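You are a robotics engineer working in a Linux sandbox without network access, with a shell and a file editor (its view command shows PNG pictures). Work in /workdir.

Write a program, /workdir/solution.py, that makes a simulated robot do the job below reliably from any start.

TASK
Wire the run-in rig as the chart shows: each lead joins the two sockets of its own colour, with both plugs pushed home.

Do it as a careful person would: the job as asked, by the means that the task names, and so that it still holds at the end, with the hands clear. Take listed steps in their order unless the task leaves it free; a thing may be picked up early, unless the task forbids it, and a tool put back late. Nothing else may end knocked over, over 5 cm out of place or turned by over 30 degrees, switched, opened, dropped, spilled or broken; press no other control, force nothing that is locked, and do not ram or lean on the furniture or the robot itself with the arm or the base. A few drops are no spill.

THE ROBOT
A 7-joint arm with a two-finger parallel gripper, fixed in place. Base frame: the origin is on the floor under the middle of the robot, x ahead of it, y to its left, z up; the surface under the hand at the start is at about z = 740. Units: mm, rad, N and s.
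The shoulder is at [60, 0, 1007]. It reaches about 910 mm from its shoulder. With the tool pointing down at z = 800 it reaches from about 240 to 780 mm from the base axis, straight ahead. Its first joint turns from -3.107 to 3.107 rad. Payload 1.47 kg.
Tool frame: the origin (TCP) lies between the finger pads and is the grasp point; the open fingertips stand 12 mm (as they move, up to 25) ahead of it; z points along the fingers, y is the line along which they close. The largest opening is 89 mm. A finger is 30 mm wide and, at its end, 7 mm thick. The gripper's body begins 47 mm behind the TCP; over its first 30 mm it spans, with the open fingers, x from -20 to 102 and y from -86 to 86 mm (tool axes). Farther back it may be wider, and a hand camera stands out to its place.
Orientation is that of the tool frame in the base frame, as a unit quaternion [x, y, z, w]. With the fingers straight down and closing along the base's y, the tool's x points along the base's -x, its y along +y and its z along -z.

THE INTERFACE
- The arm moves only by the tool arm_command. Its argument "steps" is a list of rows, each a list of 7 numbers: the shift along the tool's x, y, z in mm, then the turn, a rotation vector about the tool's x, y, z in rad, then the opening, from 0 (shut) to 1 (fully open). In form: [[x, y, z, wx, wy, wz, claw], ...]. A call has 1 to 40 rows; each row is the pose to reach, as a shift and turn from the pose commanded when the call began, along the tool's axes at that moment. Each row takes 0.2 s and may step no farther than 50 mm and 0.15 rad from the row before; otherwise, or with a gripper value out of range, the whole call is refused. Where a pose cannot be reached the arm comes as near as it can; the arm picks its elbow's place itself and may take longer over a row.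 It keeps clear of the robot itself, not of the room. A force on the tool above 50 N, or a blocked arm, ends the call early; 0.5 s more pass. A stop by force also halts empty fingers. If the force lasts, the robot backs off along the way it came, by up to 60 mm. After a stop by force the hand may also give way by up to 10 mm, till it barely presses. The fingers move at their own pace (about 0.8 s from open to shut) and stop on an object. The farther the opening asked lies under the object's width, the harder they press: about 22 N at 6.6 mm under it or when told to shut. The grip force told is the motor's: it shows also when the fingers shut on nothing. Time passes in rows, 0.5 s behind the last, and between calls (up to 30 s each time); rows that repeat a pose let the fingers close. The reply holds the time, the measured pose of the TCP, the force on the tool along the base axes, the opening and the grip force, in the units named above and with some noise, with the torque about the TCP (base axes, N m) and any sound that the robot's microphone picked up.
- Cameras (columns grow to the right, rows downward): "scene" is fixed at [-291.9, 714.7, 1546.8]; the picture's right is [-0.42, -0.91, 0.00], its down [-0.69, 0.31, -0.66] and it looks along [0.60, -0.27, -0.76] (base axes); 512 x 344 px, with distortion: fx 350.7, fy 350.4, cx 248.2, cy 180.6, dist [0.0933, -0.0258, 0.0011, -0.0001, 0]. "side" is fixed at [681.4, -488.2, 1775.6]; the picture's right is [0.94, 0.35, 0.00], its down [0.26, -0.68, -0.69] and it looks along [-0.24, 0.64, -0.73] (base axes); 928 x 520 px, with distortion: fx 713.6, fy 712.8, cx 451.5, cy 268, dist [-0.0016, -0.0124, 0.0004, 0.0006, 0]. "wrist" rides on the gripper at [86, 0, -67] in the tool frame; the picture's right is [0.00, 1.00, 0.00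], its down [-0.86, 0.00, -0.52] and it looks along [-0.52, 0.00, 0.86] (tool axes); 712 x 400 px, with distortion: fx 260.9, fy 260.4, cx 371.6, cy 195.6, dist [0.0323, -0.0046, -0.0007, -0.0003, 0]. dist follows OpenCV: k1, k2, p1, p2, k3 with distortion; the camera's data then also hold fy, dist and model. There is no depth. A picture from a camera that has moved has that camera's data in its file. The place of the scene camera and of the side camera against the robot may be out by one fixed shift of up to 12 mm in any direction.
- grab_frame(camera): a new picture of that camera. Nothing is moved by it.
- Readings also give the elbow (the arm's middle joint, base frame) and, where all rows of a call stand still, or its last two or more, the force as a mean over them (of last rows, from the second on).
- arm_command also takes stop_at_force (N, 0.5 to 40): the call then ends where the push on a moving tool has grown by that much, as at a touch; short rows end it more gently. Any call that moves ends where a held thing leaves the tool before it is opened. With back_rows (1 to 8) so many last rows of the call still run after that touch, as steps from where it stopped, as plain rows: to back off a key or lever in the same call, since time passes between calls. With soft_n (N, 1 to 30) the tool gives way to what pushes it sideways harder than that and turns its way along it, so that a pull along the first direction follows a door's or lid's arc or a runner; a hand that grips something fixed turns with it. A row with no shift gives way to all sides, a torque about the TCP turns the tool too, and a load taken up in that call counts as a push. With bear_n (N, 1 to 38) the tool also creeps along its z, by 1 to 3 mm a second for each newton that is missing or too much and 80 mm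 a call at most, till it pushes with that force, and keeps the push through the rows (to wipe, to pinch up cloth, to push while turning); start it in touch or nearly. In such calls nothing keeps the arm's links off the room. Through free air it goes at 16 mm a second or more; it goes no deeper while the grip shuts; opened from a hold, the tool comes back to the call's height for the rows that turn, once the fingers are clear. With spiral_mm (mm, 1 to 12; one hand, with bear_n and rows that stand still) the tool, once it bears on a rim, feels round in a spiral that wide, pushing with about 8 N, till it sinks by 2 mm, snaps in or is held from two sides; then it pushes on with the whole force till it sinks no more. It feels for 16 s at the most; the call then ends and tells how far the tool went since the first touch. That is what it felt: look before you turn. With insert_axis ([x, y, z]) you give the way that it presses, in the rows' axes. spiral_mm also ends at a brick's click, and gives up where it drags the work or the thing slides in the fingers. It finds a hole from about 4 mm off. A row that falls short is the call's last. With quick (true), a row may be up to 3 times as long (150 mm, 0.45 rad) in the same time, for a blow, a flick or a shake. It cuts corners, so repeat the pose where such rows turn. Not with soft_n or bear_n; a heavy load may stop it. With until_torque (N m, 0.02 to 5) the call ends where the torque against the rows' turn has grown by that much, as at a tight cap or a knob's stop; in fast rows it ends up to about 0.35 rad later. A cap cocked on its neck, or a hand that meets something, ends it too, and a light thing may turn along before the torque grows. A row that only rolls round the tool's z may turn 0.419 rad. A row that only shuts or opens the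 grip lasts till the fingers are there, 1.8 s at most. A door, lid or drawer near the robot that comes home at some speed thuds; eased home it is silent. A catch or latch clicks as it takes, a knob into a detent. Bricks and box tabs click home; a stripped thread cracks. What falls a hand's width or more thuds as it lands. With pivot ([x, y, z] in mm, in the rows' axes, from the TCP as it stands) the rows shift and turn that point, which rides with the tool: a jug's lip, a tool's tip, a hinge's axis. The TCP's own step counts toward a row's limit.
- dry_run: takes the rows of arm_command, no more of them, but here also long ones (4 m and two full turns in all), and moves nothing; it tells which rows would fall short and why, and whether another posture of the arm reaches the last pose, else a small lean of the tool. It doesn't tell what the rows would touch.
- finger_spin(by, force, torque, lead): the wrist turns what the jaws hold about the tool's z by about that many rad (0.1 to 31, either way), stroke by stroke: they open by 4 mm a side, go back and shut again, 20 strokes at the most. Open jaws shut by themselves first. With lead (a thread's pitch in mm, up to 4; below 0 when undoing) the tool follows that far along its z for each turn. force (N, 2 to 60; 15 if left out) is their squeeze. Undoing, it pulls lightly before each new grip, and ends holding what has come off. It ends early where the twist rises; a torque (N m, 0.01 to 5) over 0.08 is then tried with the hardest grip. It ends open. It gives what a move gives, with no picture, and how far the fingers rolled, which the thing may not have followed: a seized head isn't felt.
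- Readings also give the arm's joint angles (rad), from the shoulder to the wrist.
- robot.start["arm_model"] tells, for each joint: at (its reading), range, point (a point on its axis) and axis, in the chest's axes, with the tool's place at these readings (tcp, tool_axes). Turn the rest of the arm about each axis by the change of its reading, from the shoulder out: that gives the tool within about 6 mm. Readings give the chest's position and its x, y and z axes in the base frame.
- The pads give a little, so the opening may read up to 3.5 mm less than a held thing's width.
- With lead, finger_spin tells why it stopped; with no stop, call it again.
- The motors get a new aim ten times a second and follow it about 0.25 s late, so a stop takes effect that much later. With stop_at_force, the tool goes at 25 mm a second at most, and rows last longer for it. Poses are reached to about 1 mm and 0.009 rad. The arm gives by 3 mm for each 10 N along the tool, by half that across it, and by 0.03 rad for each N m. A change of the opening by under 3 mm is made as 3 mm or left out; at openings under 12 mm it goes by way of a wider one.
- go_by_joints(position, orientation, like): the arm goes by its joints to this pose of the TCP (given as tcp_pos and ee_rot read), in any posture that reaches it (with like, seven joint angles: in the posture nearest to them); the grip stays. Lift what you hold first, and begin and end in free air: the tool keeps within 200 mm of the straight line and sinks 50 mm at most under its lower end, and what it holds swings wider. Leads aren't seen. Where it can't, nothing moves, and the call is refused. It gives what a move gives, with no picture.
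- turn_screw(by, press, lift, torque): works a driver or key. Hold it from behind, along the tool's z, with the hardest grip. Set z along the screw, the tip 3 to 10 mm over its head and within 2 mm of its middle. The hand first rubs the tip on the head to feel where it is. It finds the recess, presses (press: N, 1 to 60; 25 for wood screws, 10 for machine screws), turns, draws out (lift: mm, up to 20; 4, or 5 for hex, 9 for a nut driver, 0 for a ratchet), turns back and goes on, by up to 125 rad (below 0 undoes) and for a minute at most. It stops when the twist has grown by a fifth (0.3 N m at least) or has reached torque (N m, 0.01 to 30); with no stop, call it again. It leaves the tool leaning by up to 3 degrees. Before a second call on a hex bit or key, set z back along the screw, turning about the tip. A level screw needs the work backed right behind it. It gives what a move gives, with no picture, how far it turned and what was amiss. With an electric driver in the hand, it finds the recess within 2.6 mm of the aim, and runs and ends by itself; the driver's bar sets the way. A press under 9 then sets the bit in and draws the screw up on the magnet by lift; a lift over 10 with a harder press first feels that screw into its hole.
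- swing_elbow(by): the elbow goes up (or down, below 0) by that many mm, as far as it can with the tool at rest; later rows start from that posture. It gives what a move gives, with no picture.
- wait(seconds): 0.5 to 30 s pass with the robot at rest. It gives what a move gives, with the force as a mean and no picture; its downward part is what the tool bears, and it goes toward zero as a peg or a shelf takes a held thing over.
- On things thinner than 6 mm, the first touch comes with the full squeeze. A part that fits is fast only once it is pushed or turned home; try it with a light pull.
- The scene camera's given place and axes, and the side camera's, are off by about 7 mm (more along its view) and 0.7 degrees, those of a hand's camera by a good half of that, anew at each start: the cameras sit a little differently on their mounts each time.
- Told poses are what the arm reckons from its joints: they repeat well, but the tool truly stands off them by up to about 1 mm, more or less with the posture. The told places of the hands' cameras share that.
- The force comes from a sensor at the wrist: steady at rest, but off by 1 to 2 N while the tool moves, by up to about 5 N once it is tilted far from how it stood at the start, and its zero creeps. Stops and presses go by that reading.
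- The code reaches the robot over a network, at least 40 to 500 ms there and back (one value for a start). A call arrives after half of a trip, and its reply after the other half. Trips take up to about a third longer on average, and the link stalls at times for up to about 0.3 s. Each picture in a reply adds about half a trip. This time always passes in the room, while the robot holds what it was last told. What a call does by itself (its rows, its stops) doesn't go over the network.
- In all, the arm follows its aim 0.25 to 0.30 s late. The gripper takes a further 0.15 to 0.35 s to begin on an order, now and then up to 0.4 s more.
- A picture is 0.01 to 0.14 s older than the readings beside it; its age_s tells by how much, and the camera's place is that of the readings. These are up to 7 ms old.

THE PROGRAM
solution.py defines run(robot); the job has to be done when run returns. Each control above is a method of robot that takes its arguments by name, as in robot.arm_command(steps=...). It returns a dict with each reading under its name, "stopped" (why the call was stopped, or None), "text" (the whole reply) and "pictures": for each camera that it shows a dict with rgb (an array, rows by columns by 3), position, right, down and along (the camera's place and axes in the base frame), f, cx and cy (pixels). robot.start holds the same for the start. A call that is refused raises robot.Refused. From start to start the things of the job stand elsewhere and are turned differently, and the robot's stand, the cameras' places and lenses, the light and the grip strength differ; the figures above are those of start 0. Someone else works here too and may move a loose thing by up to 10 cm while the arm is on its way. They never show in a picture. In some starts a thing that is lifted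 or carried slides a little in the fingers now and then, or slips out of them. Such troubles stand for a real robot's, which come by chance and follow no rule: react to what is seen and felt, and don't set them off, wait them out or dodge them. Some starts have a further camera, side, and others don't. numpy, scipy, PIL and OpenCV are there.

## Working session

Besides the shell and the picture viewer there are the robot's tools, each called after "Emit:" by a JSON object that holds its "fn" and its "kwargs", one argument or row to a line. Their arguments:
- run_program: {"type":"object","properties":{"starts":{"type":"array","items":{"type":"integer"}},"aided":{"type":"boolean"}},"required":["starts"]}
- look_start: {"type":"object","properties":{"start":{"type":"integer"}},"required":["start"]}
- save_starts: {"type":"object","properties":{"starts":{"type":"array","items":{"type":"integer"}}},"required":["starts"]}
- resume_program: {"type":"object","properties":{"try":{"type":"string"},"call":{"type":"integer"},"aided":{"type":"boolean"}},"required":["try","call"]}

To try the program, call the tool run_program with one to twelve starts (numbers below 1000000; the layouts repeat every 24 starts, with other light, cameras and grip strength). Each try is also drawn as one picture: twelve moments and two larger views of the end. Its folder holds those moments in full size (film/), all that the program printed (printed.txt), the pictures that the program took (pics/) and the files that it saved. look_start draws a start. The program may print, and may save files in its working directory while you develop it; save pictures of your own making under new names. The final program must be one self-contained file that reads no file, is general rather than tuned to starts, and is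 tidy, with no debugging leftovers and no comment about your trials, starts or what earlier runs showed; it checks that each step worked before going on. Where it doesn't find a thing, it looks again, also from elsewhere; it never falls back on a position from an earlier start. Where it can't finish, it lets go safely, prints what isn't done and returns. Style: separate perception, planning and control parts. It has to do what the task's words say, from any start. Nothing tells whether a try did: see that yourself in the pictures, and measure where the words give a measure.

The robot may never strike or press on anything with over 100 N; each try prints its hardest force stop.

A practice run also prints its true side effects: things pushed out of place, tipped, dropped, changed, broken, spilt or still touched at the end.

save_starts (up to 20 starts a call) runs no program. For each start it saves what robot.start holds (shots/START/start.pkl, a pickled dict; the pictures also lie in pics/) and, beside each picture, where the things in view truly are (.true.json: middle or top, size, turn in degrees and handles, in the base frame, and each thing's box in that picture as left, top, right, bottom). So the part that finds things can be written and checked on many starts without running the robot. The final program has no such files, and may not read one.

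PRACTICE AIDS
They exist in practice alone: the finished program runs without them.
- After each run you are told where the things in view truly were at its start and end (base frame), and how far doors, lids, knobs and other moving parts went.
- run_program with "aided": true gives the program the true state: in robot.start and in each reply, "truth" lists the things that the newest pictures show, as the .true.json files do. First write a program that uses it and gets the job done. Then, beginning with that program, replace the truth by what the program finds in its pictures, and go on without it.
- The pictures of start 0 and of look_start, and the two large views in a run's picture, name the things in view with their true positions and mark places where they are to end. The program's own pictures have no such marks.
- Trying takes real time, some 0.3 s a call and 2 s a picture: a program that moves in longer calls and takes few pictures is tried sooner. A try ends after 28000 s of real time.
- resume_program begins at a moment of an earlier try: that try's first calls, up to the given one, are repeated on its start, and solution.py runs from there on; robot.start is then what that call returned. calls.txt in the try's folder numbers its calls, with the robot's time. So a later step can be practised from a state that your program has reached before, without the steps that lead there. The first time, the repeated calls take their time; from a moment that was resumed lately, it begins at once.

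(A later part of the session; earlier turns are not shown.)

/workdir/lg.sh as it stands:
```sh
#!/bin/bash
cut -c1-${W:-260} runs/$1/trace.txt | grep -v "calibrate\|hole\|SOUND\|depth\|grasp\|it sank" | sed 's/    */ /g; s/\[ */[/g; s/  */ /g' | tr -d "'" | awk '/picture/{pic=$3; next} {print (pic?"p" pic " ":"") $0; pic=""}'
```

```bash
cd /workdir && sed -n 1,340p parts/p1_see.py
```

```text
# ======================================================================== perception

BLUR_GROWTH = 0.8        # by so much the bright tip of a pin reaches too far in a picture
HOME_GAP = 1.8           # the gap that the body's rounded edge leaves at a plug that is home
VOXEL = 2.5


def read(image, pixels):
    """Bilinear values of an image at an array of pixel positions."""
    u = np.clip(pixels[..., 0], 0, image.shape[1] - 1.001)
    v = np.clip(pixels[..., 1], 0, image.shape[0] - 1.001)
    i, j = v.astype(int), u.astype(int)
    a, b = v - i, u - j
    if image.ndim == 3:
        a, b = a[..., None], b[..., None]
    upper = image[i, j] * (1 - b) + image[i, j + 1] * b
    lower = image[i + 1, j] * (1 - b) + image[i + 1, j + 1] * b
    return upper * (1 - a) + lower * a


def ramp(value, zero, one):
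    return np.clip((value - zero) / (one - zero), 0, 1)


class View:
    """A picture of the hand camera, with the tool's pose and opening when it was taken."""

    def __init__(self, picture, tool, opening, mount):
        self.rgb = np.asarray(picture["rgb"], np.float32)
        self.shape = self.rgb.shape[:2]
        self.focal = np.array([picture["f"], picture.get("fy", picture["f"])], float)
        self.centre = np.array([picture["cx"], picture["cy"]], float)
        self.dist = np.array(picture.get("dist", np.zeros(5)), float)
        axes = np.array([picture["right"], picture["down"], picture["along"]], float).T
        self.told = Pose(picture["position"], Rotation.from_matrix(axes).as_matrix())
        self.tool, self.opening = tool, opening
        self.set_mount(mount)

    def set_mount(self, mount):
        """Corrects the told place of the camera by a shift and turn in its own axes."""
        self.camera = self.told.nudged(mount)

    def project(self, points):
        local = self.camera.to_local(points)
        flat = np.clip(local[..., :2] / np.maximum(local[..., 2:], 1e-3), -2.2, 2.2)
        x, y = flat[..., 0], flat[..., 1]
        k1, k2, p1, p2, k3 = self.dist
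        r2 = np.minimum(x * x + y * y, 4.0)
        gain = 1 + r2 * (k1 + r2 * (k2 + r2 * k3))
        u = x * gain + 2 * p1 * x * y + p2 * (r2 + 2 * x * x)
        v = y * gain + p1 * (r2 + 2 * y * y) + 2 * p2 * x * y
        return np.stack([u, v], -1) * self.focal + self.centre

    def on_plane(self, pixels, point, normal=UP):
        pixels = np.asarray(pixels, float)
        matrix = np.array([[self.focal[0], 0, self.centre[0]], [0, self.focal[1], self.centre[1]], [0, 0, 1]])
        flat = cv2.undistortPoints(pixels.reshape(-1, 1, 2), matrix, self.dist)[:, 0]
        rays = np.c_[flat, np.ones(len(flat))] @ self.camera.R.T
        reach = (np.asarray(point) - self.camera.p) @ normal / (rays @ normal + 1e-12)
        reach = np.where(reach > 0, np.minimum(reach, 1e4), 1e4)
        return (self.camera.p + rays * reach[:, None]).reshape(pixels.shape[:-1] + (3,))

    def pixel_size(self, points):
        return self.camera.to_local(points)[..., 2] / self.focal[0]

    def shows(self, points, margin=0.0):
        pixels = self.project(points)
        limit = np.array(self.shape[::-1]) - 1 - margin
        return np.all((pixels >= margin) & (pixels <= limit), -1) & (self.pixel_size(points) > 0)

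    def sample(self, points, image=None):
        return read(self.rgb if image is None else image, self.project(points))

    def cover(self, frame, boxes):
        """Mask of the pixels covered by boxes given in a frame."""
        mask = np.zeros(self.shape, np.uint8)
        for box in boxes:
            ends = corners(box)
            points = frame.to_base(np.concatenate([np.linspace(a, b, 9) for a, b in itertools.combinations(ends, 2)]))
            points = points[self.pixel_size(points) > 0.02]
            if len(points) > 2:
                hull = cv2.convexHull(np.round(self.project(points) * 8).astype(np.int32))
                cv2.fillConvexPoly(mask, hull, 1, shift=3)
        return mask > 0

    def segment(self, bench_colour):
        """Per pixel: how much it looks like each lead colour, and whether the hand hides it."""
        r, g, b = np.moveaxis((cv2.GaussianBlur(self.rgb, (0, 0), 0.5) + 4) / (bench_colour + 4), -1, 0)
        maps = {"red": ramp((r - g - np.maximum(g - b, 0)) / r, 0.10, 0.42),
                "green": ramp((g - r - np.maximum(b - g, 0)) / g, 0.10, 0.40),
                "blue": ramp((b - np.maximum(r, g)) / b, 0.17, 0.40),
                "yellow": ramp((np.minimum(r, g) - b) / g, 0.12, 0.42)}
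        coloured = ramp(np.max(list(maps.values()), 0), 0.1, 0.5)
        maps["black"] = ramp(1.5 * r - 0.5 * b, 0.60, 0.40) * (1 - coloured)
        self.maps, self.bench_colour = maps, bench_colour
        self.hidden = self.cover(self.tool, hand_boxes(self.opening)[:-1])


def bench_colour_in(view, rig=None):
    """The bench's colour in this light: in front of the rig or, lacking that, the commonest warm tone."""
    if rig is None:
        pixels = view.rgb[::3, ::3].reshape(-1, 3) + 1
        warmth = np.log(pixels[:, 0] / pixels[:, 2])
        warm = pixels[(warmth > 0.12) & (warmth < 0.6) & (pixels[:, 1] > 0.5 * np.percentile(pixels[:, 1], 95))]
        return np.median(warm if len(warm) > 200 else pixels, 0)
    ahead, left = np.meshgrid(np.arange(-200, -40, 5.0), np.arange(-300, 300, 5.0))
    points = rig.frame.to_base(np.stack([ahead, left, 0 * ahead], -1).reshape(-1, 3))
    return np.median(view.sample(points[view.shows(points)]), 0)


class Rig:
    """The rig's frame and the centres of its socket holes."""

    def __init__(self, holes):
        self.holes = np.array(holes, float)
        offsets = np.array([offset for _, offset in SOCKETS], float)
        left, middle = np.polyfit(offsets, self.holes, 1)
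        self.frame = Pose.lying(middle - SOCKET_HEIGHT * UP, heading_of(left) - np.pi / 2)
        self.heading, self.bench_z = self.frame.heading, self.frame.p[2]
        self.inward, self.left = self.frame.R[:, 0], self.frame.R[:, 1]

    def sockets_of(self, colour):
        return [k for k, (name, _) in enumerate(SOCKETS) if name == colour]

    def seat(self, socket):
        """The pose of a plug that is pushed home in a socket."""
        return Pose(self.holes[socket] - BODY_FRONT * self.inward, self.frame.R)

    def clearance(self, points):
        local = self.frame.to_local(points)
        return np.min([box_distance(local, box) for box in RIG_BOXES], 0)


def round_spots(view):
    """Colour and place, at socket height, of every small round patch of colour."""
    spots = []
    for colour in COLOURS:
        mask = ndimage.binary_fill_holes(view.maps[colour] > 0.5).astype(np.uint8)
        count, labels, stats, middles = cv2.connectedComponentsWithStats(mask)
        for k in range(1, count):
            area = stats[k, cv2.CC_STAT_AREA]
            if not 10 < area < 1500:
                continue
            rows, columns = np.nonzero(labels == k)
            ellipse = 4 * np.pi * np.sqrt(max(np.linalg.det(np.cov(columns, rows)), 1e-3))
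            place = view.on_plane(middles[k], (NOMINAL_BENCH_Z + SOCKET_HEIGHT) * UP)
            if area > 0.85 * ellipse and area * view.pixel_size(place) ** 2 < 700:
                spots.append((colour, place))
    return spots


def find_rig(view):
    """Matches the row of sockets to the round patches in a picture; None if it is not there."""
    spots = round_spots(view)
    if len(spots) < 4:
        return None
    places = np.array([place for _, place in spots])
    offsets = np.array([offset for _, offset in SOCKETS], float)
    alike = np.array([[colour == name for name, _ in SOCKETS] for colour, _ in spots])
    best, best_score = None, 3.2
    for (i, a), (j, b) in itertools.combinations(zip(*np.nonzero(alike)), 2):
        if i == j or abs(offsets[a] - offsets[b]) < 70:
            continue
        left = (places[i] - places[j]) / (offsets[a] - offsets[b])
        holes = places[i] + np.outer(offsets - offsets[a], left)
        if abs(np.linalg.norm(left) - 1) > 0.08 or np.cross(left, UP) @ (holes[4] - view.camera.p) < 20:
            continue
        misses = np.where(alike, np.linalg.norm(places[:, None] - holes, axis=-1), np.inf).min(0)
        score = np.sum(ramp(misses, 12, 4))
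        if score > best_score:
            best, best_score = holes, score
    return None if best is None else Rig(best)


def find_disc(view, colour, guess, rig, search):
    """The centre of a socket's disc near a guess, in the plane of the face; None if it is not seen whole."""
    ticks = np.arange(-search - 16, search + 16.1, 0.5)
    across, up = np.meshgrid(ticks, ticks)
    patch = view.sample(guess + across[..., None] * rig.left + up[..., None] * UP, view.maps[colour])
    radius = np.hypot(*np.meshgrid(np.arange(-16, 16.1, 0.5), np.arange(-16, 16.1, 0.5)))
    inner, outer = (radius > 4) & (radius < 9.5), (radius > 11.5) & (radius < 15)
    match = cv2.matchTemplate(patch.astype(np.float32), (inner / inner.sum() - outer / outer.sum()).astype(np.float32),
                              cv2.TM_CCORR)
    _, contrast, _, (column, row) = cv2.minMaxLoc(match)
    centre = guess + (column * 0.5 - search) * rig.left + (row * 0.5 - search) * UP
    if contrast < 0.35 or not view.shows(centre, 14 / view.pixel_size(centre)):
        return None
    angles = np.linspace(0, 2 * np.pi, 48, endpoint=False)
    spokes = np.outer(np.cos(angles), rig.left) + np.outer(np.sin(angles), UP)
    circle = np.c_[np.cos(angles), np.sin(angles), np.ones_like(angles)]
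    radii = np.arange(7, 14.1, 0.25)
    for _ in range(3):
        profile = view.sample(centre + spokes[:, None] * radii[:, None])
        disc, face = np.median(profile[:, :4], (0, 1)), np.median(profile[:, -4:], (0, 1))
        share = (profile - face) @ (disc - face) / max(np.sum((disc - face) ** 2), 1.0)
        edge = radii[0] - 0.125 + 0.25 * np.clip(share, 0, 1).sum(1)
        fit = least_squares(lambda x: circle @ x - edge, [0, 0, DISC_RADIUS], loss="cauchy", f_scale=0.3)
        centre = centre + fit.x[0] * rig.left + fit.x[1] * UP
    whole = np.mean(np.abs(fit.fun) < 0.7) > 0.85 and abs(fit.x[2] - DISC_RADIUS) < 1.0
    return centre if whole else None


def find_hole(view, guess, rig):
    """The centre of a socket's hole, as the point about which the middle of its disc is symmetric."""
    across, up = grid(np.arange(-4.5, 4.6, 0.5), np.arange(-4.5, 4.6, 0.5)).T
    offsets = (np.outer(across, rig.left) + np.outer(up, UP))[np.hypot(across, up) < 4.6]

    def asymmetry(shift):
        centre = guess + shift[0] * rig.left + shift[1] * UP
        patch = view.sample(centre + offsets)
        return (patch - patch[::-1]).ravel() / (2 * np.sqrt(patch.size * patch.var(0).mean()) + 1e-6)

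    starts = itertools.product(np.arange(-2.5, 2.6, 0.5), repeat=2)
    fit = least_squares(asymmetry, min(starts, key=lambda shift: np.sum(asymmetry(shift) ** 2)), max_nfev=15)
    if np.linalg.norm(fit.fun) > 0.45 or np.abs(fit.x).max() > 3:
        return None
    return guess + fit.x[0] * rig.left + fit.x[1] * UP


def calibrate(views, rig, mount, search):
    """Adjusts the camera's mount and the sockets' places to the discs in several views.

    Returns the rig, the mount, the number of discs used in each view and the remaining error in pixels.
    """
    seen = []
    for n, view in enumerate(views):
        view.set_mount(mount)
        for k, (colour, _) in enumerate(SOCKETS):
            centre = find_disc(view, colour, rig.holes[k], rig, search) if view.shows(rig.holes[k]) else None
            if centre is not None:
                seen.append((n, k, view.project(centre)))
    counts = [sum(n == m for m, _, _ in seen) for n in range(len(views))]
    if len(seen) < 4:
        return rig, mount, counts, np.inf
    layout = np.array([[0, offset, SOCKET_HEIGHT] for _, offset in SOCKETS], float)
    which, sockets, pixels = (np.array(column) for column in zip(*seen))

    def holes_for(x):
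        return Pose.lying(x[6:9], x[9]).to_base(layout + x[10:].reshape(-1, 3))

    def errors(x):
        for view in views:
            view.set_mount(x[:6])
        shown = np.array([view.project(holes_for(x)) for view in views])
        return np.r_[(shown[which, sockets] - pixels).ravel() / 0.3, x[:3] / 6, x[3:6] / 0.01,
                     (x[8] - NOMINAL_BENCH_Z) / 2, x[10:] / 0.4]

    start = np.r_[mount, rig.frame.p, rig.heading, np.zeros(layout.size)]
    scale = np.r_[np.ones(3), np.full(3, 0.004), np.ones(3), 0.004, np.ones(layout.size)]
    x = least_squares(errors, start, loss="soft_l1", f_scale=1.5, x_scale=scale).x
    error = 0.3 * np.median(np.abs(errors(x)[:pixels.size]))
    return Rig(holes_for(x)), x[:6], counts, error


def plug_parts():
    """Points whose hulls are a plug's body, its boot with the first bit of cord, and its pin."""
    def ring(x, radius):
        angles = np.linspace(0, 2 * np.pi, 12, endpoint=False)
        return np.c_[np.full(12, x), radius * np.cos(angles), radius * np.sin(angles)]

    def block(inset):
        x, y, z = inset
        return corners(((BODY_REAR + x, BODY_FRONT - x), (y - BODY_HALF, BODY_HALF - y), (z - BODY_HALF, BODY_HALF - z)))

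    body = np.concatenate([block(0.6 * (1 - np.eye(3)[k])) for k in range(3)])
    boot = np.concatenate([ring(BODY_REAR, 4.7), ring(BOOT_END, 3.1)])
    pin = np.concatenate([ring(BODY_FRONT, PIN_RADIUS), ring(PIN_TIP - 0.8, PIN_RADIUS), ring(PIN_TIP, 1.3)])
    cord = np.concatenate([ring(BOOT_END, CORD_RADIUS), ring(BOOT_END - 12, CORD_RADIUS)])
    return body, boot, cord, pin


PLUG_PARTS = plug_parts()


def outline_distances(view, pose, pixels):
    """Signed pixel distances from the outline of a plug's coloured part and of its pin."""
    distances = []
    for part in PLUG_PARTS:
        points = view.project(pose.to_base(part))
        hull = points[cv2.convexHull(points.astype(np.float32), returnPoints=False)[:, 0]]
        sides = np.roll(hull, -1, 0) - hull
        normals = np.c_[sides[:, 1], -sides[:, 0]] / (np.linalg.norm(sides, axis=1, keepdims=True) + 1e-9)
        distances.append((pixels @ normals.T - np.sum(normals * hull, 1)).max(-1))
    return np.min(distances[:3], 0), distances[3]


def pixels_around(view, pose, margin):
    """The grid of pixels that holds a plug's outline and a margin; it may reach out of the picture."""
    points = view.project(pose.to_base(np.concatenate(PLUG_PARTS)))
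    low, high = np.floor(points.min(0) - margin).astype(int), np.ceil(points.max(0) + margin).astype(int)
    return np.stack(np.meshgrid(np.arange(low[0], high[0] + 1), np.arange(low[1], high[1] + 1)), -1)


def evidence_at(view, colour, pixels, ignore):
    """At whole pixels: the share of the lead's colour, the share of brass, and how far the pixel counts."""
    rows, columns = np.clip(pixels[..., 1], 0, view.shape[0] - 1), np.clip(pixels[..., 0], 0, view.shape[1] - 1)
    others = [view.maps[name][rows, columns] for name in COLOURS if name not in (colour, "black", "yellow")]
    weight = (1 - ramp(np.max(others, 0), 0.2, 0.6)) * ~ignore[rows, columns]
    weight = weight * (rows == pixels[..., 1]) * (columns == pixels[..., 0])
    return view.maps[colour][rows, columns], view.maps["yellow"][rows, columns], weight


def behind_boot(view, pose, pixels):
    """Whether pixels lie farther back than the first bit of cord, where its course is unknown."""
    end, middle = view.project(pose.to_base([[BOOT_END - 5, 0, 0], [0, 0, 0]]))
    return (pixels - end) @ (middle - end) < 0


def fit_plug(sights, colour, pose, spread, rounds=3):
    """Fits a plug's outline to (view, ignored pixels) pairs; spread is the doubt in its six freedoms.

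    Returns the pose and a score from 0 to 1.
    """
    spread = np.asarray(spread, float)
    scale = np.array([1, 1, 1, 0.05, 0.03, 0.03, 0.3])
    x = np.zeros(7)
    for blur in np.linspace(1.4, 0.6, rounds):
        samples = []
        for view, ignore in sights:
            now = pose.nudged(x)
            pixels = pixels_around(view, now, 5).reshape(-1, 2)
            body, pin = outline_distances(view, now, pixels)
            own, brass, weight = evidence_at(view, colour, pixels, ignore)
            keep = (np.abs(np.minimum(body, pin)) < 3.5 * blur + 1) & (weight > 0) & ~behind_boot(view, now, pixels)
            if colour != "yellow":
                near_pin = pin < 3.5 * blur + 1
                own, weight = np.maximum(own, brass * near_pin), weight * np.where(near_pin, 1, 1 - brass)
            samples.append((view, pixels[keep], own[keep], weight[keep]))

        def errors(x):
            terms = []
            for view, pixels, own, weight in samples:
                distance = np.minimum(*outline_distances(view, pose.nudged(x), pixels)) - x[6]
                terms.append((0.5 - 0.5 * np.tanh(distance / (1.4 * blur)) - own) * weight)
            return np.concatenate(terms + [0.6 * x[:6] / spread, [0.6 * x[6] / 0.4]])

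        x = least_squares(errors, x, x_scale=scale, max_nfev=8, xtol=1e-3, ftol=1e-3).x
    pose = pose.nudged(x)
    return pose, min(plug_score(view, colour, pose, ignore) for view, ignore in sights)
```

```bash
cd /workdir && sed -n 340,670p parts/p1_see.py
```

```text
def plug_score(view, colour, pose, ignore):
    """How well a plug at this pose explains the picture: filled outline, free rim, a brass pin that ends."""
    pixels = pixels_around(view, pose, 6).reshape(-1, 2)
    body, pin = outline_distances(view, pose, pixels)
    own, brass, weight = evidence_at(view, colour, pixels, ignore)
    weight = weight * ~behind_boot(view, pose, pixels)
    outside = np.minimum(body, pin)
    inside, rim, on_pin = body < -0.7, (outside > 1.0) & (outside < 4), (pin < -0.3) & (body > 1.0)
    if weight[inside].sum() < 0.45 * max(inside.sum(), 10):
        return 0.0

    def mean(values, where, otherwise):
        return (values[where] @ weight[where] + 2 * otherwise) / (weight[where].sum() + 2)

    def seen_at(x, image):
        points = pose.to_base([[x, y, 0] for y in np.arange(-6, 6.1)])
        return np.max(view.sample(points, image) * (view.sample(points, ignore) < 0.1) * view.shows(points))

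    filled = max(mean(own, inside, 0) - mean(own, rim, 0.3), 0)
    has_pin = ramp(mean(brass, on_pin, 0.25), 0.05, 0.45)
    runs_on = min(seen_at(PIN_TIP + gap, view.maps[colour]) for gap in (7, 12, 17))
    return float(filled * (0.5 + 0.5 * has_pin) * (1 - 0.3 * runs_on))


def match_plug(view, colour, poses, ignore, reach):
    """Of several trial poses, the one and the pixel shift (up to reach) that suit the picture best."""
    best = (-np.inf, None, None)
    for pose in poses:
        pixels = pixels_around(view, pose, 4)
        body, pin = outline_distances(view, pose, pixels)
        outside = np.minimum(body, pin)
        rim = (outside > 0.7) & (outside < 3.5) & ~behind_boot(view, pose, pixels)
        on_pin = (pin < 0) & (body > 0)
        low, high = pixels[0, 0] - reach, pixels[-1, -1] + reach
        area = np.stack(np.meshgrid(np.arange(low[0], high[0] + 1), np.arange(low[1], high[1] + 1)), -1)
        own, brass, weight = evidence_at(view, colour, area, ignore)
        terms = (((own - 0.5) * weight, (body < 0) * 1.0 - rim), ((brass - 0.4) * weight, 2.0 * on_pin))
        match = sum(cv2.matchTemplate(image.astype(np.float32), mask.astype(np.float32), cv2.TM_CCORR)
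                    for image, mask in terms) / np.sum((body < 0) | rim)
        _, score, _, corner = cv2.minMaxLoc(match)
        if score > best[0]:
            best = (score, pose, np.array(corner) - reach)
    return best[1], best[2]


class Plug:
    """A loose plug as last seen, with the course of its cord; its trust fades when it may have moved."""

    def __init__(self, colour, pose, score, view, ignore):
        self.colour, self.pose, self.trust, self.view, self.ignore = colour, pose, score, view, ignore
        self.pixel_size = float(np.linalg.norm(pose.p - view.camera.p) / view.focal[0])
        sides = np.array([-1, 1]) * (BODY_HALF + 0.7 + 2 * self.pixel_size)
        self.not_cords = ignore | view.cover(pose, [((BOOT_END, PIN_TIP + 2), sides, sides)])
        self.cord = trace_cord(view, view.maps[colour] * ~ignore, pose)

    def cords_at(self, points, colours):
        """From 0 to 1: whether its picture shows a cord of one of these colours at any of the points."""
        own = leads_at(self.view, points, {self.colour} & colours) * (self.view.sample(points, self.not_cords) < 0.1)
        other = leads_at(self.view, points, colours - {self.colour}) * (self.view.sample(points, self.ignore) < 0.1)
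        return float(ramp(np.sort(np.maximum(own, other) * self.view.shows(points))[-3], 0.4, 0.8))

    def covered_by(self, colour):
        """Whether the lead of this colour lies over the plug or the cord behind it."""
        last = self.cord[-1] if self.cord else self.pose.nudged([BOOT_END, 0, -2, 0, 0, 0])
        lines = [self.pose.to_base(grid(np.arange(BOOT_END, BODY_FRONT), [0], [2]))]
        lines += [pose.to_base(grid(range(10), [0], [0])) for pose in self.cord + [last.nudged([-12, 0, 0, 0, 0, 0])]]
        return self.cords_at(np.concatenate(lines), {colour}) > 0.5


def trace_cord(view, image, plug):
    """Poses, 10 mm apart, along the cord behind a lying plug as far as an image of its colour shows it."""
    pose = Pose.lying(plug.p - 3 * UP, plug.heading).nudged([BOOT_END, 0, 0, 0, 0, 0])
    poses = []
    for _ in range(16):
        headings = pose.heading + np.radians(np.arange(-32, 33, 4))
        rays = np.array([pose.p - np.outer(np.arange(4, 17, 3), level(heading)) for heading in headings])
        support = (view.sample(rays, image) * view.shows(rays)).mean(1)
        if support.max() < 0.5:
            break
        heading = np.average(headings, weights=ramp(support, 0.8 * support.max(), support.max()))
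        pose = Pose.lying(pose.p - 10 * level(heading), heading)
        poses.append(pose)
    return poses


LYING_SPREAD = (10, 10, 0.7, 0.08, 0.03, 0.5)


def beyond_bench_work(view, rig, seated):
    """Mask of the pixels where no loose plug can show: the hand, the rig and the plugs in their sockets."""
    mask = view.hidden | view.cover(rig.frame, [((x[0] + 1.5, x[1]), y, z) for x, y, z in RIG_BOXES])
    for socket in seated:
        mask |= view.cover(rig.seat(socket), [((BOOT_END, BODY_FRONT), (-9, 9), (-9, 9))])
    return mask


def best_plug_at(view, colour, place, ignore, headings):
    """Pose and score of a plug that lies with its body near a place and points in one of these headings."""
    trials = [Pose.lying(place + 3 * level(heading), heading) for heading in headings]
    pose, shift = match_plug(view, colour, trials, ignore, int(16 / view.pixel_size(place)) + 1)
    pose = Pose(view.on_plane(view.project(pose.p) + shift, place), pose.R)
    return fit_plug([(view, ignore)], colour, pose, LYING_SPREAD)


def find_plugs(view, rig, colours, ignore):
    """The loose plugs of these colours that a view shows."""
    plugs, plane = [], (rig.bench_z + BODY_HALF) * UP
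    for colour in colours:
        thickness = cv2.distanceTransform(((view.maps[colour] > 0.5) & ~ignore).astype(np.uint8), cv2.DIST_L2, 5)
        rows, columns = np.nonzero((thickness > 1.9) & (thickness >= ndimage.maximum_filter(thickness, 9)))
        if not len(rows):
            continue
        places = view.on_plane(np.c_[columns, rows], plane)
        local = rig.frame.to_local(places)
        size = view.pixel_size(places)
        half_width = (thickness[rows, columns] - 0.5) * size
        likely = ((half_width > 3.8) & (half_width < 16) & (size < 2.2) & (rig.clearance(places) > 0)
                  & (local[:, 0] > -340) & (local[:, 0] < 160) & (np.abs(local[:, 1]) < 720))
        tried = []
        for k in sorted(np.nonzero(likely)[0], key=lambda k: abs(half_width[k] - 7)):
            if len(tried) >= 8 or any(np.linalg.norm(places[k] - other) < 20 for other in tried):
                continue
            tried.append(places[k])
            pose, score = best_plug_at(view, colour, places[k], ignore, np.radians(np.arange(0, 360, 12)))
            if 0.3 < score < 0.9 or colour == "yellow":
                about = pose.heading + np.radians([168, 180, 192])
                pose, score = max((pose, score), best_plug_at(view, colour, places[k], ignore, about), key=lambda f: f[1])
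            twin = any(p.colour == colour and np.linalg.norm(p.pose.p - pose.p) < 12 for p in plugs)
            whole = view.shows(pose.to_base([[PIN_TIP, 0, 0], [BOOT_END, 0, 0]]), 3).all()
            if score > 0.5 and whole and not twin:
                plugs.append(Plug(colour, pose, score, view, ignore))
    return plugs


def carve(views, rig):
    """For each colour, the points over the bench at which views from many places agree on a lead."""
    floor = rig.frame.to_base(grid(np.arange(-240, 60, VOXEL), np.arange(-500, 500, VOXEL), [0]))
    floor = floor[rig.clearance(floor) > 4]
    points = np.concatenate([floor + height * UP for height in np.arange(VOXEL, 100, VOXEL)])
    votes = np.zeros((len(points), len(COLOURS) + 1), np.int8)
    for view in views:
        labels = np.argmax([view.maps[colour] for colour in COLOURS] + [np.full(view.shape, 0.25)], 0)
        telling = ~view.hidden & ~(view.cover(rig.frame, RIG_BOXES) & (labels == COLOURS.index("black")))
        seen = np.nonzero(view.shows(points))[0]
        columns, rows = np.round(view.project(points[seen])).astype(int).T
        votes[seen, labels[rows, columns]] += telling[rows, columns]
        points, votes = points[votes[:, -1] < 3], votes[votes[:, -1] < 3]
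    enough = np.maximum(3 + 3 * votes[:, -1], 0.6 * votes.sum(1))
    leads = {}
    for k, colour in enumerate(COLOURS):
        found = points[votes[:, k] >= enough]
        bulk = neighbours_within(found, 25)
        leads[colour] = found[(bulk > 15) & (bulk < 1500)]
    return leads


def neighbours_within(points, radius):
    return cKDTree(points).query_ball_point(points, radius, return_length=True)


def loose_end(points):
    """Of a lead given as points: the middle of its thickest part, and poses along the lead that head that way.

    With each pose comes how clearly the lead runs level and straight there, from 0 to 1.
    """
    tree = cKDTree(points)

    def around(place, radius):
        return points[tree.query_ball_point(place, radius)]

    end = points[np.argmax(neighbours_within(points, 14))]
    tip = end + 30 * unit(end - around(end, 70).mean(0) + 0.1 * UP)
    pieces = []
    for k in np.unique(np.round(points / 12), axis=0, return_index=True)[1]:
        middle = around(around(points[k], 12).mean(0), 12).mean(0)
        offsets = around(middle, 24)[:, :2] - middle[:2]
        (across, along), axes = np.linalg.eigh(offsets.T @ offsets / len(offsets) + np.eye(2))
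        heading = heading_of(axes[:, 1]) + np.pi * (axes[:, 1] @ (tip - middle)[:2] < 0)
        pieces.append((Pose.lying(middle, heading), 1 - np.sqrt(across / along)))
    return end, pieces


def shows_body(view, colour, plug):
    """Whether the top of a plug's body shows where a plug of this colour is thought to be."""
    top = plug.to_base(grid(np.arange(-15, -4), (-3, 0, 3), [BODY_HALF]))
    return view.sample(top, view.maps[colour]).mean() > 0.35


def find_pin(view, plug):
    """Where the visible part of a held plug's pin begins and ends, along the axis of its supposed pose, or None."""
    along, across = np.arange(BODY_FRONT - 4, PIN_TIP + 14, 0.2), np.arange(-7, 7.01, 0.2)
    r, g, b = (view.sample(plug.to_base(grid(along, across, [0]))) / view.bench_colour).T
    brass = (r + 0.5 * g - 1.5 * b).reshape(len(along), len(across))
    offsets = np.arange(-2, 2.01, 0.1)
    middles = ramp(np.abs(across - offsets[:, None]), 2.0, 1.0)
    flanks = [ramp(np.abs(across - offsets[:, None] - side), 1.0, 0.5) for side in (-4, 4)]
    middle, *sides = (brass @ (mask / mask.sum(1, keepdims=True)).T for mask in [middles] + flanks)
    contrast = middle - np.maximum(*sides)
    column = np.argmax(np.maximum(contrast[along > BODY_FRONT + 6], 0).sum(0))
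    profile = ndimage.uniform_filter1d(contrast[:, column], 5)
    peak = np.argmax(ndimage.uniform_filter1d(profile, 35))
    labels, _ = ndimage.label(profile > 0.5 * profile[peak])
    shown = along[labels == labels[peak]]
    return None if profile[peak] < 0.08 or shown[-1] > along[-3] else shown[[0, -1]]


def refine_hold(view, colour, held):
    """The pose in the tool frame that explains where a held plug's pin shows; None if the plug sits badly.

    The fingers centre the plug, so it can only have slid, risen or pitched about them.
    """
    plug = view.tool * held
    if not shows_body(view, colour, plug):
        return None
    camera, pivot = plug.to_local(view.camera.p), held.inverse().p[0]
    ahead, above = np.array([BODY_FRONT, PIN_TIP]), np.array([BODY_HALF, 0])
    slopes = (ahead - camera[0]) / (camera[2] - above)
    expected = ahead + above * slopes + [0, PIN_RADIUS * (np.hypot(1, slopes[1]) - 1) + BLUR_GROWTH]
    if expected[0] > PIN_TIP - 4:
        return held
    seen = find_pin(view, plug)
    if seen is None:
        return None
    effects = np.c_[np.ones(2), slopes, slopes * (ahead - pivot) - above]
    gain = effects * np.square([1.2, 0.7, 0.04])
    slide, rise, pitch = gain.T @ np.linalg.solve(gain @ effects.T + 0.25 * np.eye(2), seen - expected)
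    if abs(pitch) > 0.22 or abs(slide) > 6:
        return None
    return held.nudged([slide, 0, rise - pivot * pitch, 0, -pitch, 0])


def seat_gap(view, rig, socket):
    """How far the plug in a socket stands out from home; None if no plug shows there."""
    colour, seat = SOCKETS[socket][0], rig.seat(socket)
    gaps = np.arange(-3, PIN_LENGTH, 0.1)
    if not shows_body(view, colour, seat):
        return None

    def edge(points, positions):
        """The position of the sharpest change of colour along rows of points."""
        colours = view.sample(points.reshape(len(positions), -1, 3)).mean(1)
        change = np.linalg.norm(ndimage.gaussian_filter1d(colours, 7, 0, order=1, mode="nearest"), axis=1)
        return positions[np.argmax(change)]

    lifts = np.arange(-2.5, 2.6, 0.1)
    rim = np.array([[BODY_FRONT, DISC_RADIUS * np.sin(a), DISC_RADIUS * np.cos(a)] for a in np.linspace(-0.4, 0.4, 7)])
    seat = seat.shifted(edge(seat.to_base(rim + lifts[:, None, None] * UP), lifts) * UP)
    slope = np.divide(*np.abs(seat.to_local(view.camera.p) - [BODY_FRONT, 0, 0])[[0, 2]])
    gaps = gaps[gaps > (BODY_HALF + 2.5 - DISC_RADIUS) * slope]
    return edge(seat.to_base(grid(BODY_FRONT - gaps, np.arange(-4, 4.1), [BODY_HALF])), gaps) - HOME_GAP


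class Bench:
    """What is known of the rig and the leads; crossings holds pairs of colours, the upper lead first."""

    def __init__(self):
        self.rig, self.mount, self.colour = None, np.zeros(6), None
        self.seated, self.crossings, self.loose, self.phantoms, self.views = set(), set(), [], [], []

    def view_of(self, picture, tool, opening):
        view = View(picture, tool, opening, self.mount)
        view.segment(bench_colour_in(view) if self.colour is None else self.colour)
        return view

    def open_sockets(self, colour):
        return [k for k, (name, _) in enumerate(SOCKETS) if name == colour and k not in self.seated]

    def loose_of(self, colour):
        return [plug for plug in self.loose if plug.colour == colour]

    def open_colours(self):
        return [colour for colour in COLOURS if self.open_sockets(colour)]

    def unseen_colours(self):
        return [colour for colour in COLOURS if len(self.loose_of(colour)) < len(self.open_sockets(colour))]

    def update(self, view, colours=COLOURS):
        """Merges the loose plugs of a view into the known ones and returns those just seen."""
        colours = [colour for colour in colours if self.open_sockets(colour)]
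        ignore = beyond_bench_work(view, self.rig, self.seated)
        self.views = [(view, ignore)] + self.views[:7]
        found = find_plugs(view, self.rig, colours, ignore)
        for new in found:
            new.trust *= 0.7 ** sum(np.linalg.norm(new.pose.p - place) < 15 for place in self.phantoms)
            self.crossings |= {(upper, new.colour) for upper in COLOURS if upper != new.colour and new.covered_by(upper)}
        for colour in colours:
            plugs = [new for new in found if new.colour == colour]
            for old in self.loose_of(colour):
                self.loose.remove(old)
                same = [new for new in plugs if np.linalg.norm(new.pose.p - old.pose.p) < 25]
                ends = old.pose.to_base([[PIN_TIP, 0, 0], [0, 0, 0], [BOOT_END, 0, 0]])
                in_sight = view.shows(ends, 5).all() and view.sample(ends, ignore).max() < 0.1
                sharp = np.linalg.norm(old.pose.p - view.camera.p) / view.focal[0] < max(1.3 * old.pixel_size, 0.9)
                if same and (sharp or same[0].trust > old.trust):
                    continue
                old.trust *= 0.6 if in_sight and sharp else 1.0
                plugs = [plug for plug in plugs if plug not in same] + [old]
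            plugs = sorted((plug for plug in plugs if plug.trust > 0.3), key=lambda plug: -plug.trust)
            self.loose += plugs[:len(self.open_sockets(colour))]
        return [plug for plug in found if plug in self.loose]

    def forget(self, plug):
        if plug in self.loose:
            self.loose.remove(plug)

    def disturb(self, colour):
        """Notes that a lead has been handled, so that its other plug may lie elsewhere."""
        for plug in self.loose_of(colour):
            plug.trust *= 0.75

    def clutter(self, points, own_colour):
        """For points on the bench: how much the newest view of each shows another lead or the bench's edge."""
        values = np.full(points.shape[:-1], np.nan)
        for view, ignore in self.views:
            fresh = np.isnan(values) & view.shows(points) & (view.sample(points, ignore) < 0.1)
            values[fresh] = leads_at(view, points[fresh], set(COLOURS) - {own_colour})
        return np.nan_to_num(values, nan=0.2)


def leads_at(view, points, colours):
    """How much a view shows any of these colours at points."""
    pixels = view.project(points)
    return np.max([np.zeros(len(points))] + [read(view.maps[colour], pixels) for colour in colours], 0)
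```

```bash
cd /workdir && ./lg.sh 012_start49 | tail -60; echo; grep -n "" runs/012_start49/trace.txt | tail -60 | cut -c1-220; cat t_s.py
```

```text
 422.2 shut 13.2
 426.5 set down [-180. 180. 6.5] h0
 432.8 SHORT call 134
 437.0 STOP call 135 force [-0.1, 0.9, 0.9] 12.8
 440.7 SHORT call 137
p31  440.7 loose *red [-187. 213. 6.6] h52 0.99 | *bla [-105. 247.3 6.6] h9 0.91 ; kept 1
 440.7 MOVE (red, [-187. 213. 6.6] h52, 0.99, 0) [red>bla]
 440.7 pick (body, set 15, 21.0, 1.5, lean 0, direct, , 0.0 1.3 2.2, [0.9 -3. ])
 446.2 SHORT call 139
 454.1 by joints [0.108, 0.578, 1.443, 1.923, -0.621, 1.211, -3.068]
p32  455.9 loose *red [-187. 214.5 6.8] h52 0.99 ; kept 2
 455.9 pick (body, set 8, 26.0, 5.3, lean 0, direct, , 2.5 2.5 2.9, [0.9 -3. ])
 464.3 shut 13.2
p33  476.1 pin [0.1 0. -0.2] pitch -0.3
 484.1 STOP call 151 force [-2.1, -1.7, -0.1] 13.2
p34  493.5 gap 0 -0.5
 493.5 loose *bla [-84.6 134.4 8. ] h11 0.92 ; kept 1
 493.5 MOVE (black, [-105. 247.3 6.6] h9, 0.91, 1) []
 493.5 pick (body, set 8, 26.0, 1.5, lean 0, direct, , 1.5 1.5 1.5, [-0. -2.8])
p35  497.4 loose *bla [-105.3 247.5 6.9] h9 0.94 | *bla [-86.5 134.5 7.5] h11 0.87 ; kept 0
 497.4 pick (body, set 8, 26.0, 5.3, lean 0, direct, , 4.0 4.0 4.0, [-0. -2.8])
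 511.7 shut 14.0
 516.0 STOP call 163 force [2.1, 2.8, -2.7] 2.8
p36  519.5 loose *bla [-109.3 256.8 6.6] h14 0.99 | *bla [-86.4 134.4 7.3] h11 0.90 ; kept 0
 519.5 SETBACK a plug slipped out of the fingers
 519.5 MOVE (black, [-109.3 256.8 6.6] h14, 0.99, 1) []
 519.5 pick (body, set 8, 26.0, 5.3, lean 0, direct, , 4.0 4.0 4.0, [-0. -2.8])
p37  524.0 loose *bla [-109.4 257. 6.8] h14 0.99 | *bla [-87.1 135. 7.8] h11 0.88 ; kept 0
 524.0 pick (body, set 8, 26.0, 5.3, lean 0, direct, , 4.0 4.0 4.0, [-0. -2.8])
 533.7 shut 12.8
p38  543.0 pin [0.2 0. 0.5] pitch 0.6
p39  556.0 gap 1 -0.3
 556.0 loose *bla [-83. 132.2 6.9] h4 0.95 ; kept 0
 556.0 MOVE (black, [-83. 132.2 6.9] h4, 0.95, 3) []
 556.0 pick (body, set 15, 26.0, 5.3, lean 0, direct, , 2.9 3.8 3.8, [-0. -2.9])
p40  559.3 loose *bla [-83.5 132.4 6.9] h5 0.95 ; kept 0
 559.3 pick (cord, set 117, 26.0, 0.8, lean 0, STAGE, , 0.0 7.6 8.1, [-0. -1.4])
p41  563.9 loose *bla [-84.6 132.9 6.7] h6 0.98 ; kept 0
 563.9 pick (body, set 15, 26.0, 5.3, lean 0, direct, , 3.0 3.9 5.9, [-0. -2.9])
p42  570.3 loose *bla [-83.7 132. 7. ] h5 0.91 ; kept 0
 570.3 pick (body, set 15, 26.0, 5.3, lean 0, direct, , 8.8 9.7 9.7, [-0. -2.9])
 578.4 shut 12.8
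p43  586.9 pin [0.4 0. 1. ] pitch 1.0
 598.3 SPIRAL
 604.4 STOP call 201 force [-2.6, -4.3, 1.5] 13.2
p44  609.7 gap 3 5.5
 617.5 shut 13.2
p45  628.9 gap 3 1.7
 628.9 loose ; kept 0
 628.9 MOVE None []
p46  632.5 gap 8 -0.2
 632.5 gap 9 -0.3
 632.5 gap 7 0.7
p47  635.5 gap 4 -0.3
 635.5 gap 5 -0.4
 635.5 gap 6 -0.4
p48  638.5 gap 2 0.0
 638.5 gap 3 1.8
p49  641.3 gap 0 0.1
 641.3 gap 1 -0.4

186: 519.5    pick ('body', 'set 8', 26.0, 5.3, 'lean 0', 'direct', '', '4.0 4.0 4.0', '[-0.  -2.8]')
187: 524.0    picture 37 call 168
188: 524.0    loose *bla [-109.4  257.     6.8] h14 0.99 | *bla [-87.1 135.    7.8] h11 0.88 ; kept 0
189: 524.0    pick ('body', 'set 8', 26.0, 5.3, 'lean 0', 'direct', '', '4.0 4.0 4.0', '[-0.  -2.8]')
190: 533.7    shut 12.8
191: 533.7    grasp [-8.8 -0.  24.7]
192: 543.0    picture 38 call 174
193: 543.0    pin [0.2 0.  0.5] pitch 0.6
194: 543.0    hole [ 0.   0.9 -0. ]
195: 548.4    depth [ 4.9  0.4 -0.3] F [-2.3  0.6  0.3]
196: 551.1    SOUND snap
197: 552.5    depth [17.7  0.7 -0.7] F [ 0.4  0.6 -0.9]
198: 556.0    picture 39 call 181
199: 556.0    gap 1 -0.3
200: 556.0    loose *bla [-83.  132.2   6.9] h4 0.95 ; kept 0
201: 556.0 MOVE ('black', '[-83.  132.2   6.9] h4', '0.95', 3) []
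202: 556.0    pick ('body', 'set 15', 26.0, 5.3, 'lean 0', 'direct', '', '2.9 3.8 3.8', '[-0.  -2.9]')
203: 559.3    picture 40 call 183
204: 559.3    loose *bla [-83.5 132.4   6.9] h5 0.95 ; kept 0
205: 559.3    pick ('cord', 'set 117', 26.0, 0.8, 'lean 0', 'STAGE', '', '0.0 7.6 8.1', '[-0.  -1.4]')
206: 563.9    picture 41 call 185
207: 563.9    loose *bla [-84.6 132.9   6.7] h6 0.98 ; kept 0
208: 563.9    pick ('body', 'set 15', 26.0, 5.3, 'lean 0', 'direct', '', '3.0 3.9 5.9', '[-0.  -2.9]')
209: 570.3    picture 42 call 187
210: 570.3    loose *bla [-83.7 132.    7. ] h5 0.91 ; kept 0
211: 570.3    pick ('body', 'set 15', 26.0, 5.3, 'lean 0', 'direct', '', '8.8 9.7 9.7', '[-0.  -2.9]')
212: 578.4    shut 12.8
213: 578.4    grasp [-15.1  -0.   24.3]
214: 586.9    picture 43 call 193
215: 586.9    pin [0.4 0.  1. ] pitch 1.0
216: 586.9    hole [-0.   0.4 -0.1]
217: 592.2    depth [ 0.7  1.  -0.4] F [-13.   -0.1   5. ]
218: 598.3    STOP call 198 stopped in row 6: it sank and bears again, or is held from two sides; the commanded pose is now the measured one [-1.1, 0.9, 0.4] 12.8
219: 598.3    SPIRAL
220: 598.3    depth [7.3 1.  0.1] F [-0.1  1.4  0.4]
221: 604.4    STOP call 201 force [-2.6, -4.3, 1.5] 13.2
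222: 605.8    depth [14.5  1.2 -1.9] F [-5.  -0.8  1.7]
223: 609.7    picture 44 call 205
224: 609.7    gap 3 5.5
225: 617.5    shut 13.2
226: 623.4    SOUND snap
227: 628.9    picture 45 call 215
228: 628.9    gap 3 1.7
229: 628.9    loose  ; kept 0
230: 628.9 MOVE None []
231: 632.5    picture 46 call 217
232: 632.5    gap 8 -0.2
233: 632.5    gap 9 -0.3
234: 632.5    gap 7 0.7
235: 635.5    picture 47 call 219
236: 635.5    gap 4 -0.3
237: 635.5    gap 5 -0.4
238: 635.5    gap 6 -0.4
239: 638.5    picture 48 call 221
240: 638.5    gap 2 0.0
241: 638.5    gap 3 1.8
242: 641.3    picture 49 call 223
243: 641.3    gap 0 0.1
244: 641.3    gap 1 -0.4
245: 643.6 real 3036 pictures 49
import sys
from rp import *
r=Run(sys.argv[1]).cal()
sheet(r,[int(x) for x in sys.argv[2].split(',')],int(sys.argv[3]) if len(sys.argv)>3 else 3, int(sys.argv[4]) if len(sys.argv)>4 else 530)
```

```bash
cd /workdir && python3 t_s.py 012_start49 42,43,44,45,46,48 2 712 && cp tmp/m.png tmp/m49.png
```

```text
(no output)
```

View /workdir/tmp/m49.png

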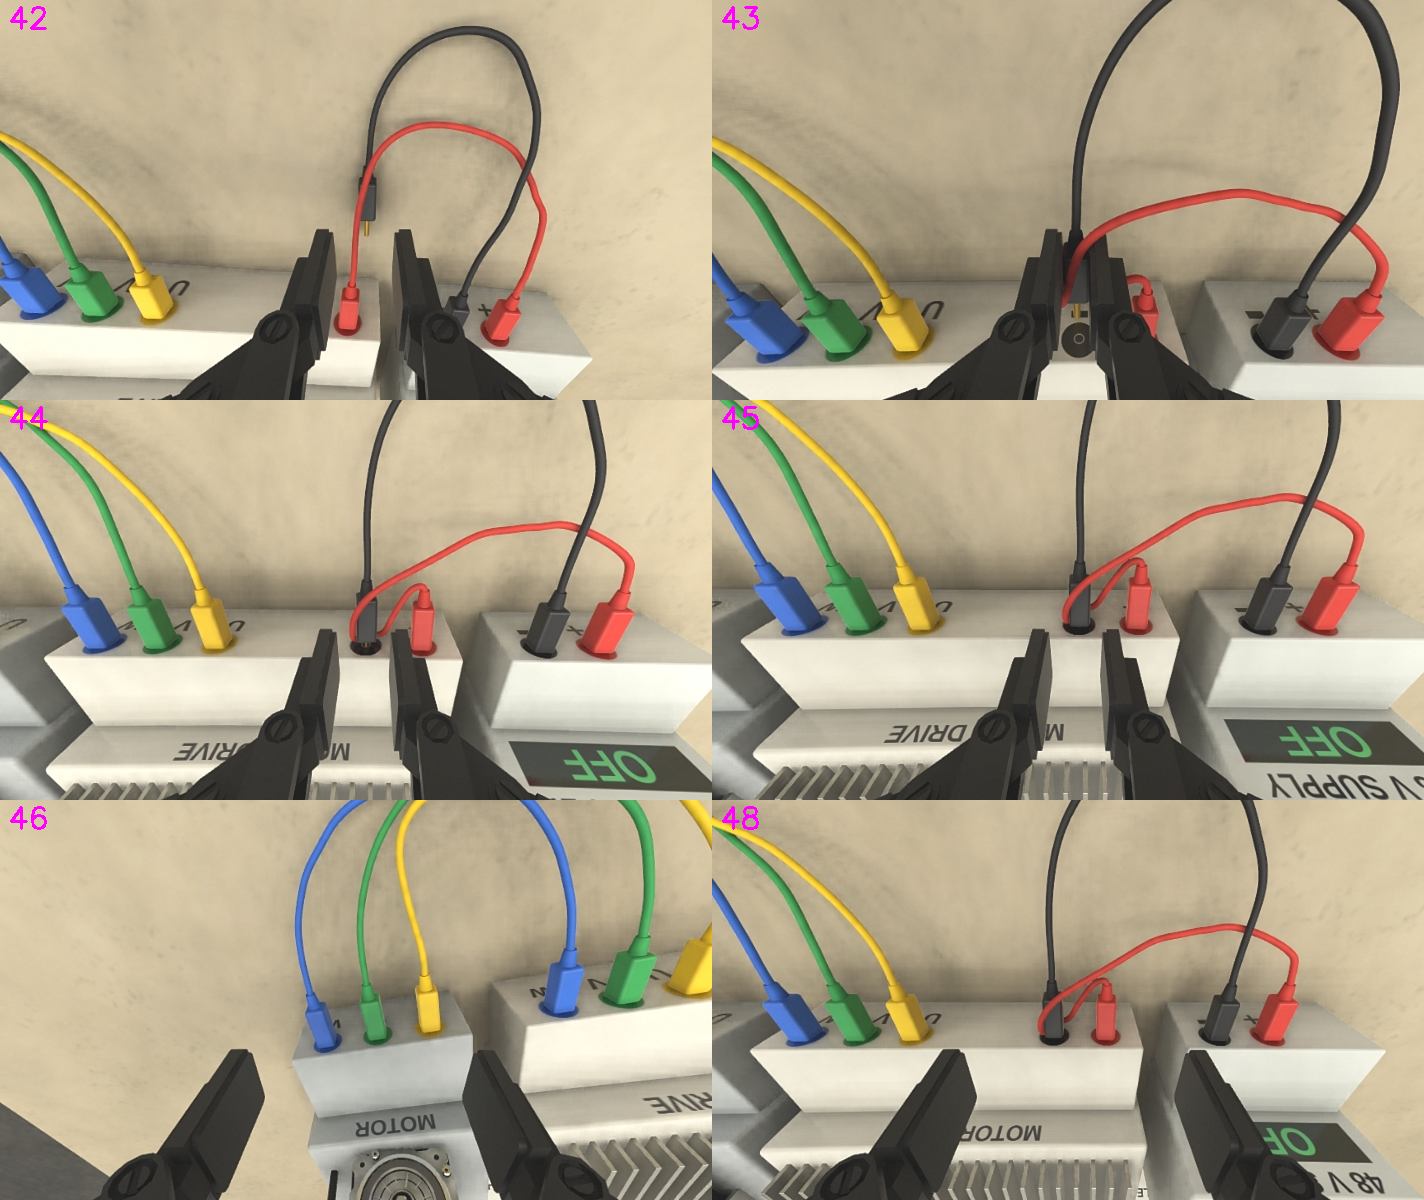

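```bash
cd /workdir && ./lg.sh 012_start57 | awk '$1+0>330 || /^p(2[6-9]|3[0-4])/' | head -70; sed -n 135,152p runs/012_start57/calls.txt | cut -c1-200; python3 t_s.py 012_start57 27,28,29,30,31,32 2 712
```

```text
 334.5 by joints [0.888, -0.112, -0.372, 2.238, -0.047, 1.007, -2.478]
p26  336.0 loose *gre [-159.4 -185.6 6.6] h-52 0.99 ; kept 3
 336.0 pick (body, set 15, 26.0, 1.5, lean 0, direct, , 0.0 0.9 1.2, [0. -2.5])
 343.2 shut 13.1
p27  353.6 pin [0.1 -0. -0.4] pitch -0.6
p28  364.9 gap 8 -0.1
 364.9 loose *yel [-64.2 -49.6 7.3] h10 0.98 | *blu [25.3 -391. 6.8] h16 0.98 | *blu [-6.6 -279.5 6.9] h17 0.85 ; kept 0
 364.9 MOVE (yellow, [-64.2 -49.6 7.3] h10, 0.98, 4) []
 364.9 pick (body, set 8, 26.0, 5.3, lean 0, direct, , 2.6 2.6 2.8, [0.6 -3. ])
p29  369.9 loose *yel [-64. -48.5 6.7] h11 0.75 ; kept 2
 369.9 pick (body, set 8, 26.0, 5.3, lean 0, direct, , 8.5 8.5 8.7, [0.6 -3. ])
 377.0 shut 12.9
p30  385.2 NO BODY
 385.2 pin None None
 388.1 STOP call 141 force [4.9, -0.6, -2.2] 12.9
 388.1 set down [-100. -0. 6.5] h0
 392.4 STOP call 142 force [5.3, 0.3, -3.7] 12.9
 396.2 STOP call 143 force [1.1, 0.1, 1.0] 12.9
p31  399.4 loose *yel [-84.3 -10.7 6.7] h30 0.99 ; kept 2
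 399.4 MOVE (blue, [-6.6 -279.5 6.9] h17, 0.85, 6) []
 399.4 pick (body, set 8, 26.0, 5.3, lean 6, direct, , 2.5 3.0 3.5, [0.1 2.4])
 403.4 STOP call 147 stopped in row 3: the force on the tool passed its limit at 59 N (the readings are from after the stop); the commanded pose is now the measured one [11.7, 7.3, -18.6] 24.4
 409.9 by joints [0.6, 0.18, -0.286, 1.932, 0.147, 0.967, 2.311]
p32  411.4 loose *blu [-6.6 -279.5 6.9] h16 0.99 | *blu [24.5 -390.8 6.9] h17 0.99 ; kept 1
 411.4 pick (body, set 8, 26.0, 5.3, lean 6, direct, , 2.5 3.0 3.0, [0.1 2.4])
 418.7 shut 12.9
p33  435.0 pin [0.1 0. 0.5] pitch 0.6
p34  445.9 gap 6 -0.4
 445.9 loose *yel [-84.2 -11.2 7.3] h30 0.98 | *blu [-53.7 -298.5 6.4] h-44 0.97 ; kept 0
 445.9 MOVE (blue, [-53.7 -298.5 6.4] h-44, 0.97, 9) []
 445.9 pick (body, set 8, 26.0, 5.3, lean 0, direct, , 2.5 2.5 2.9, [-0.9 3. ])
 449.6 pick (body, set 15, 26.0, 1.5, lean 0, direct, , 0.0 0.9 1.3, [-0.9 3. ])
 456.6 shut 13.1
 476.7 loose ; kept 1
 476.7 MOVE (yellow, [-84.2 -11.2 7.3] h30, 0.98, 4) []
 476.7 pick (end, set 5, 21.0, 5.3, lean 0, STAGE, , 5.7 11.1 11.1, [0. 2.7])
 479.4 pick (body, set 8, 21.0, 1.5, lean 0, direct, , 3.9 4.3 4.4, [0. 2.7])
 489.1 shut 13.1
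 506.4 SPIRAL
 512.7 loose ; kept 0
 512.7 MOVE None []
 515.4 gap 9 -0.3
 515.4 gap 7 1.0
 518.0 gap 5 3.0
 524.6 shut 13.1
 533.8 gap 6 -0.6
 536.3 gap 3 -0.2
 545.5 by joints [1.253, 0.321, 0.075, 1.709, -0.028, 1.114, -2.592]
 547.0 gap 1 -0.3
135 372.0 s arm_command
136 374.9 s arm_command
137 377.0 s arm_command
138 381.2 s arm_command
139 385.2 s arm_command
140 385.3 s grab_frame
141 388.1 s arm_command
142 392.4 s arm_command
143 396.2 s arm_command
144 398.1 s arm_command
145 399.4 s arm_command
146 399.5 s grab_frame
147 403.4 s arm_command
148 409.9 s go_by_joints
149 411.4 s arm_command
150 411.6 s grab_frame
151 413.7 s arm_command
152 416.6 s arm_command
```

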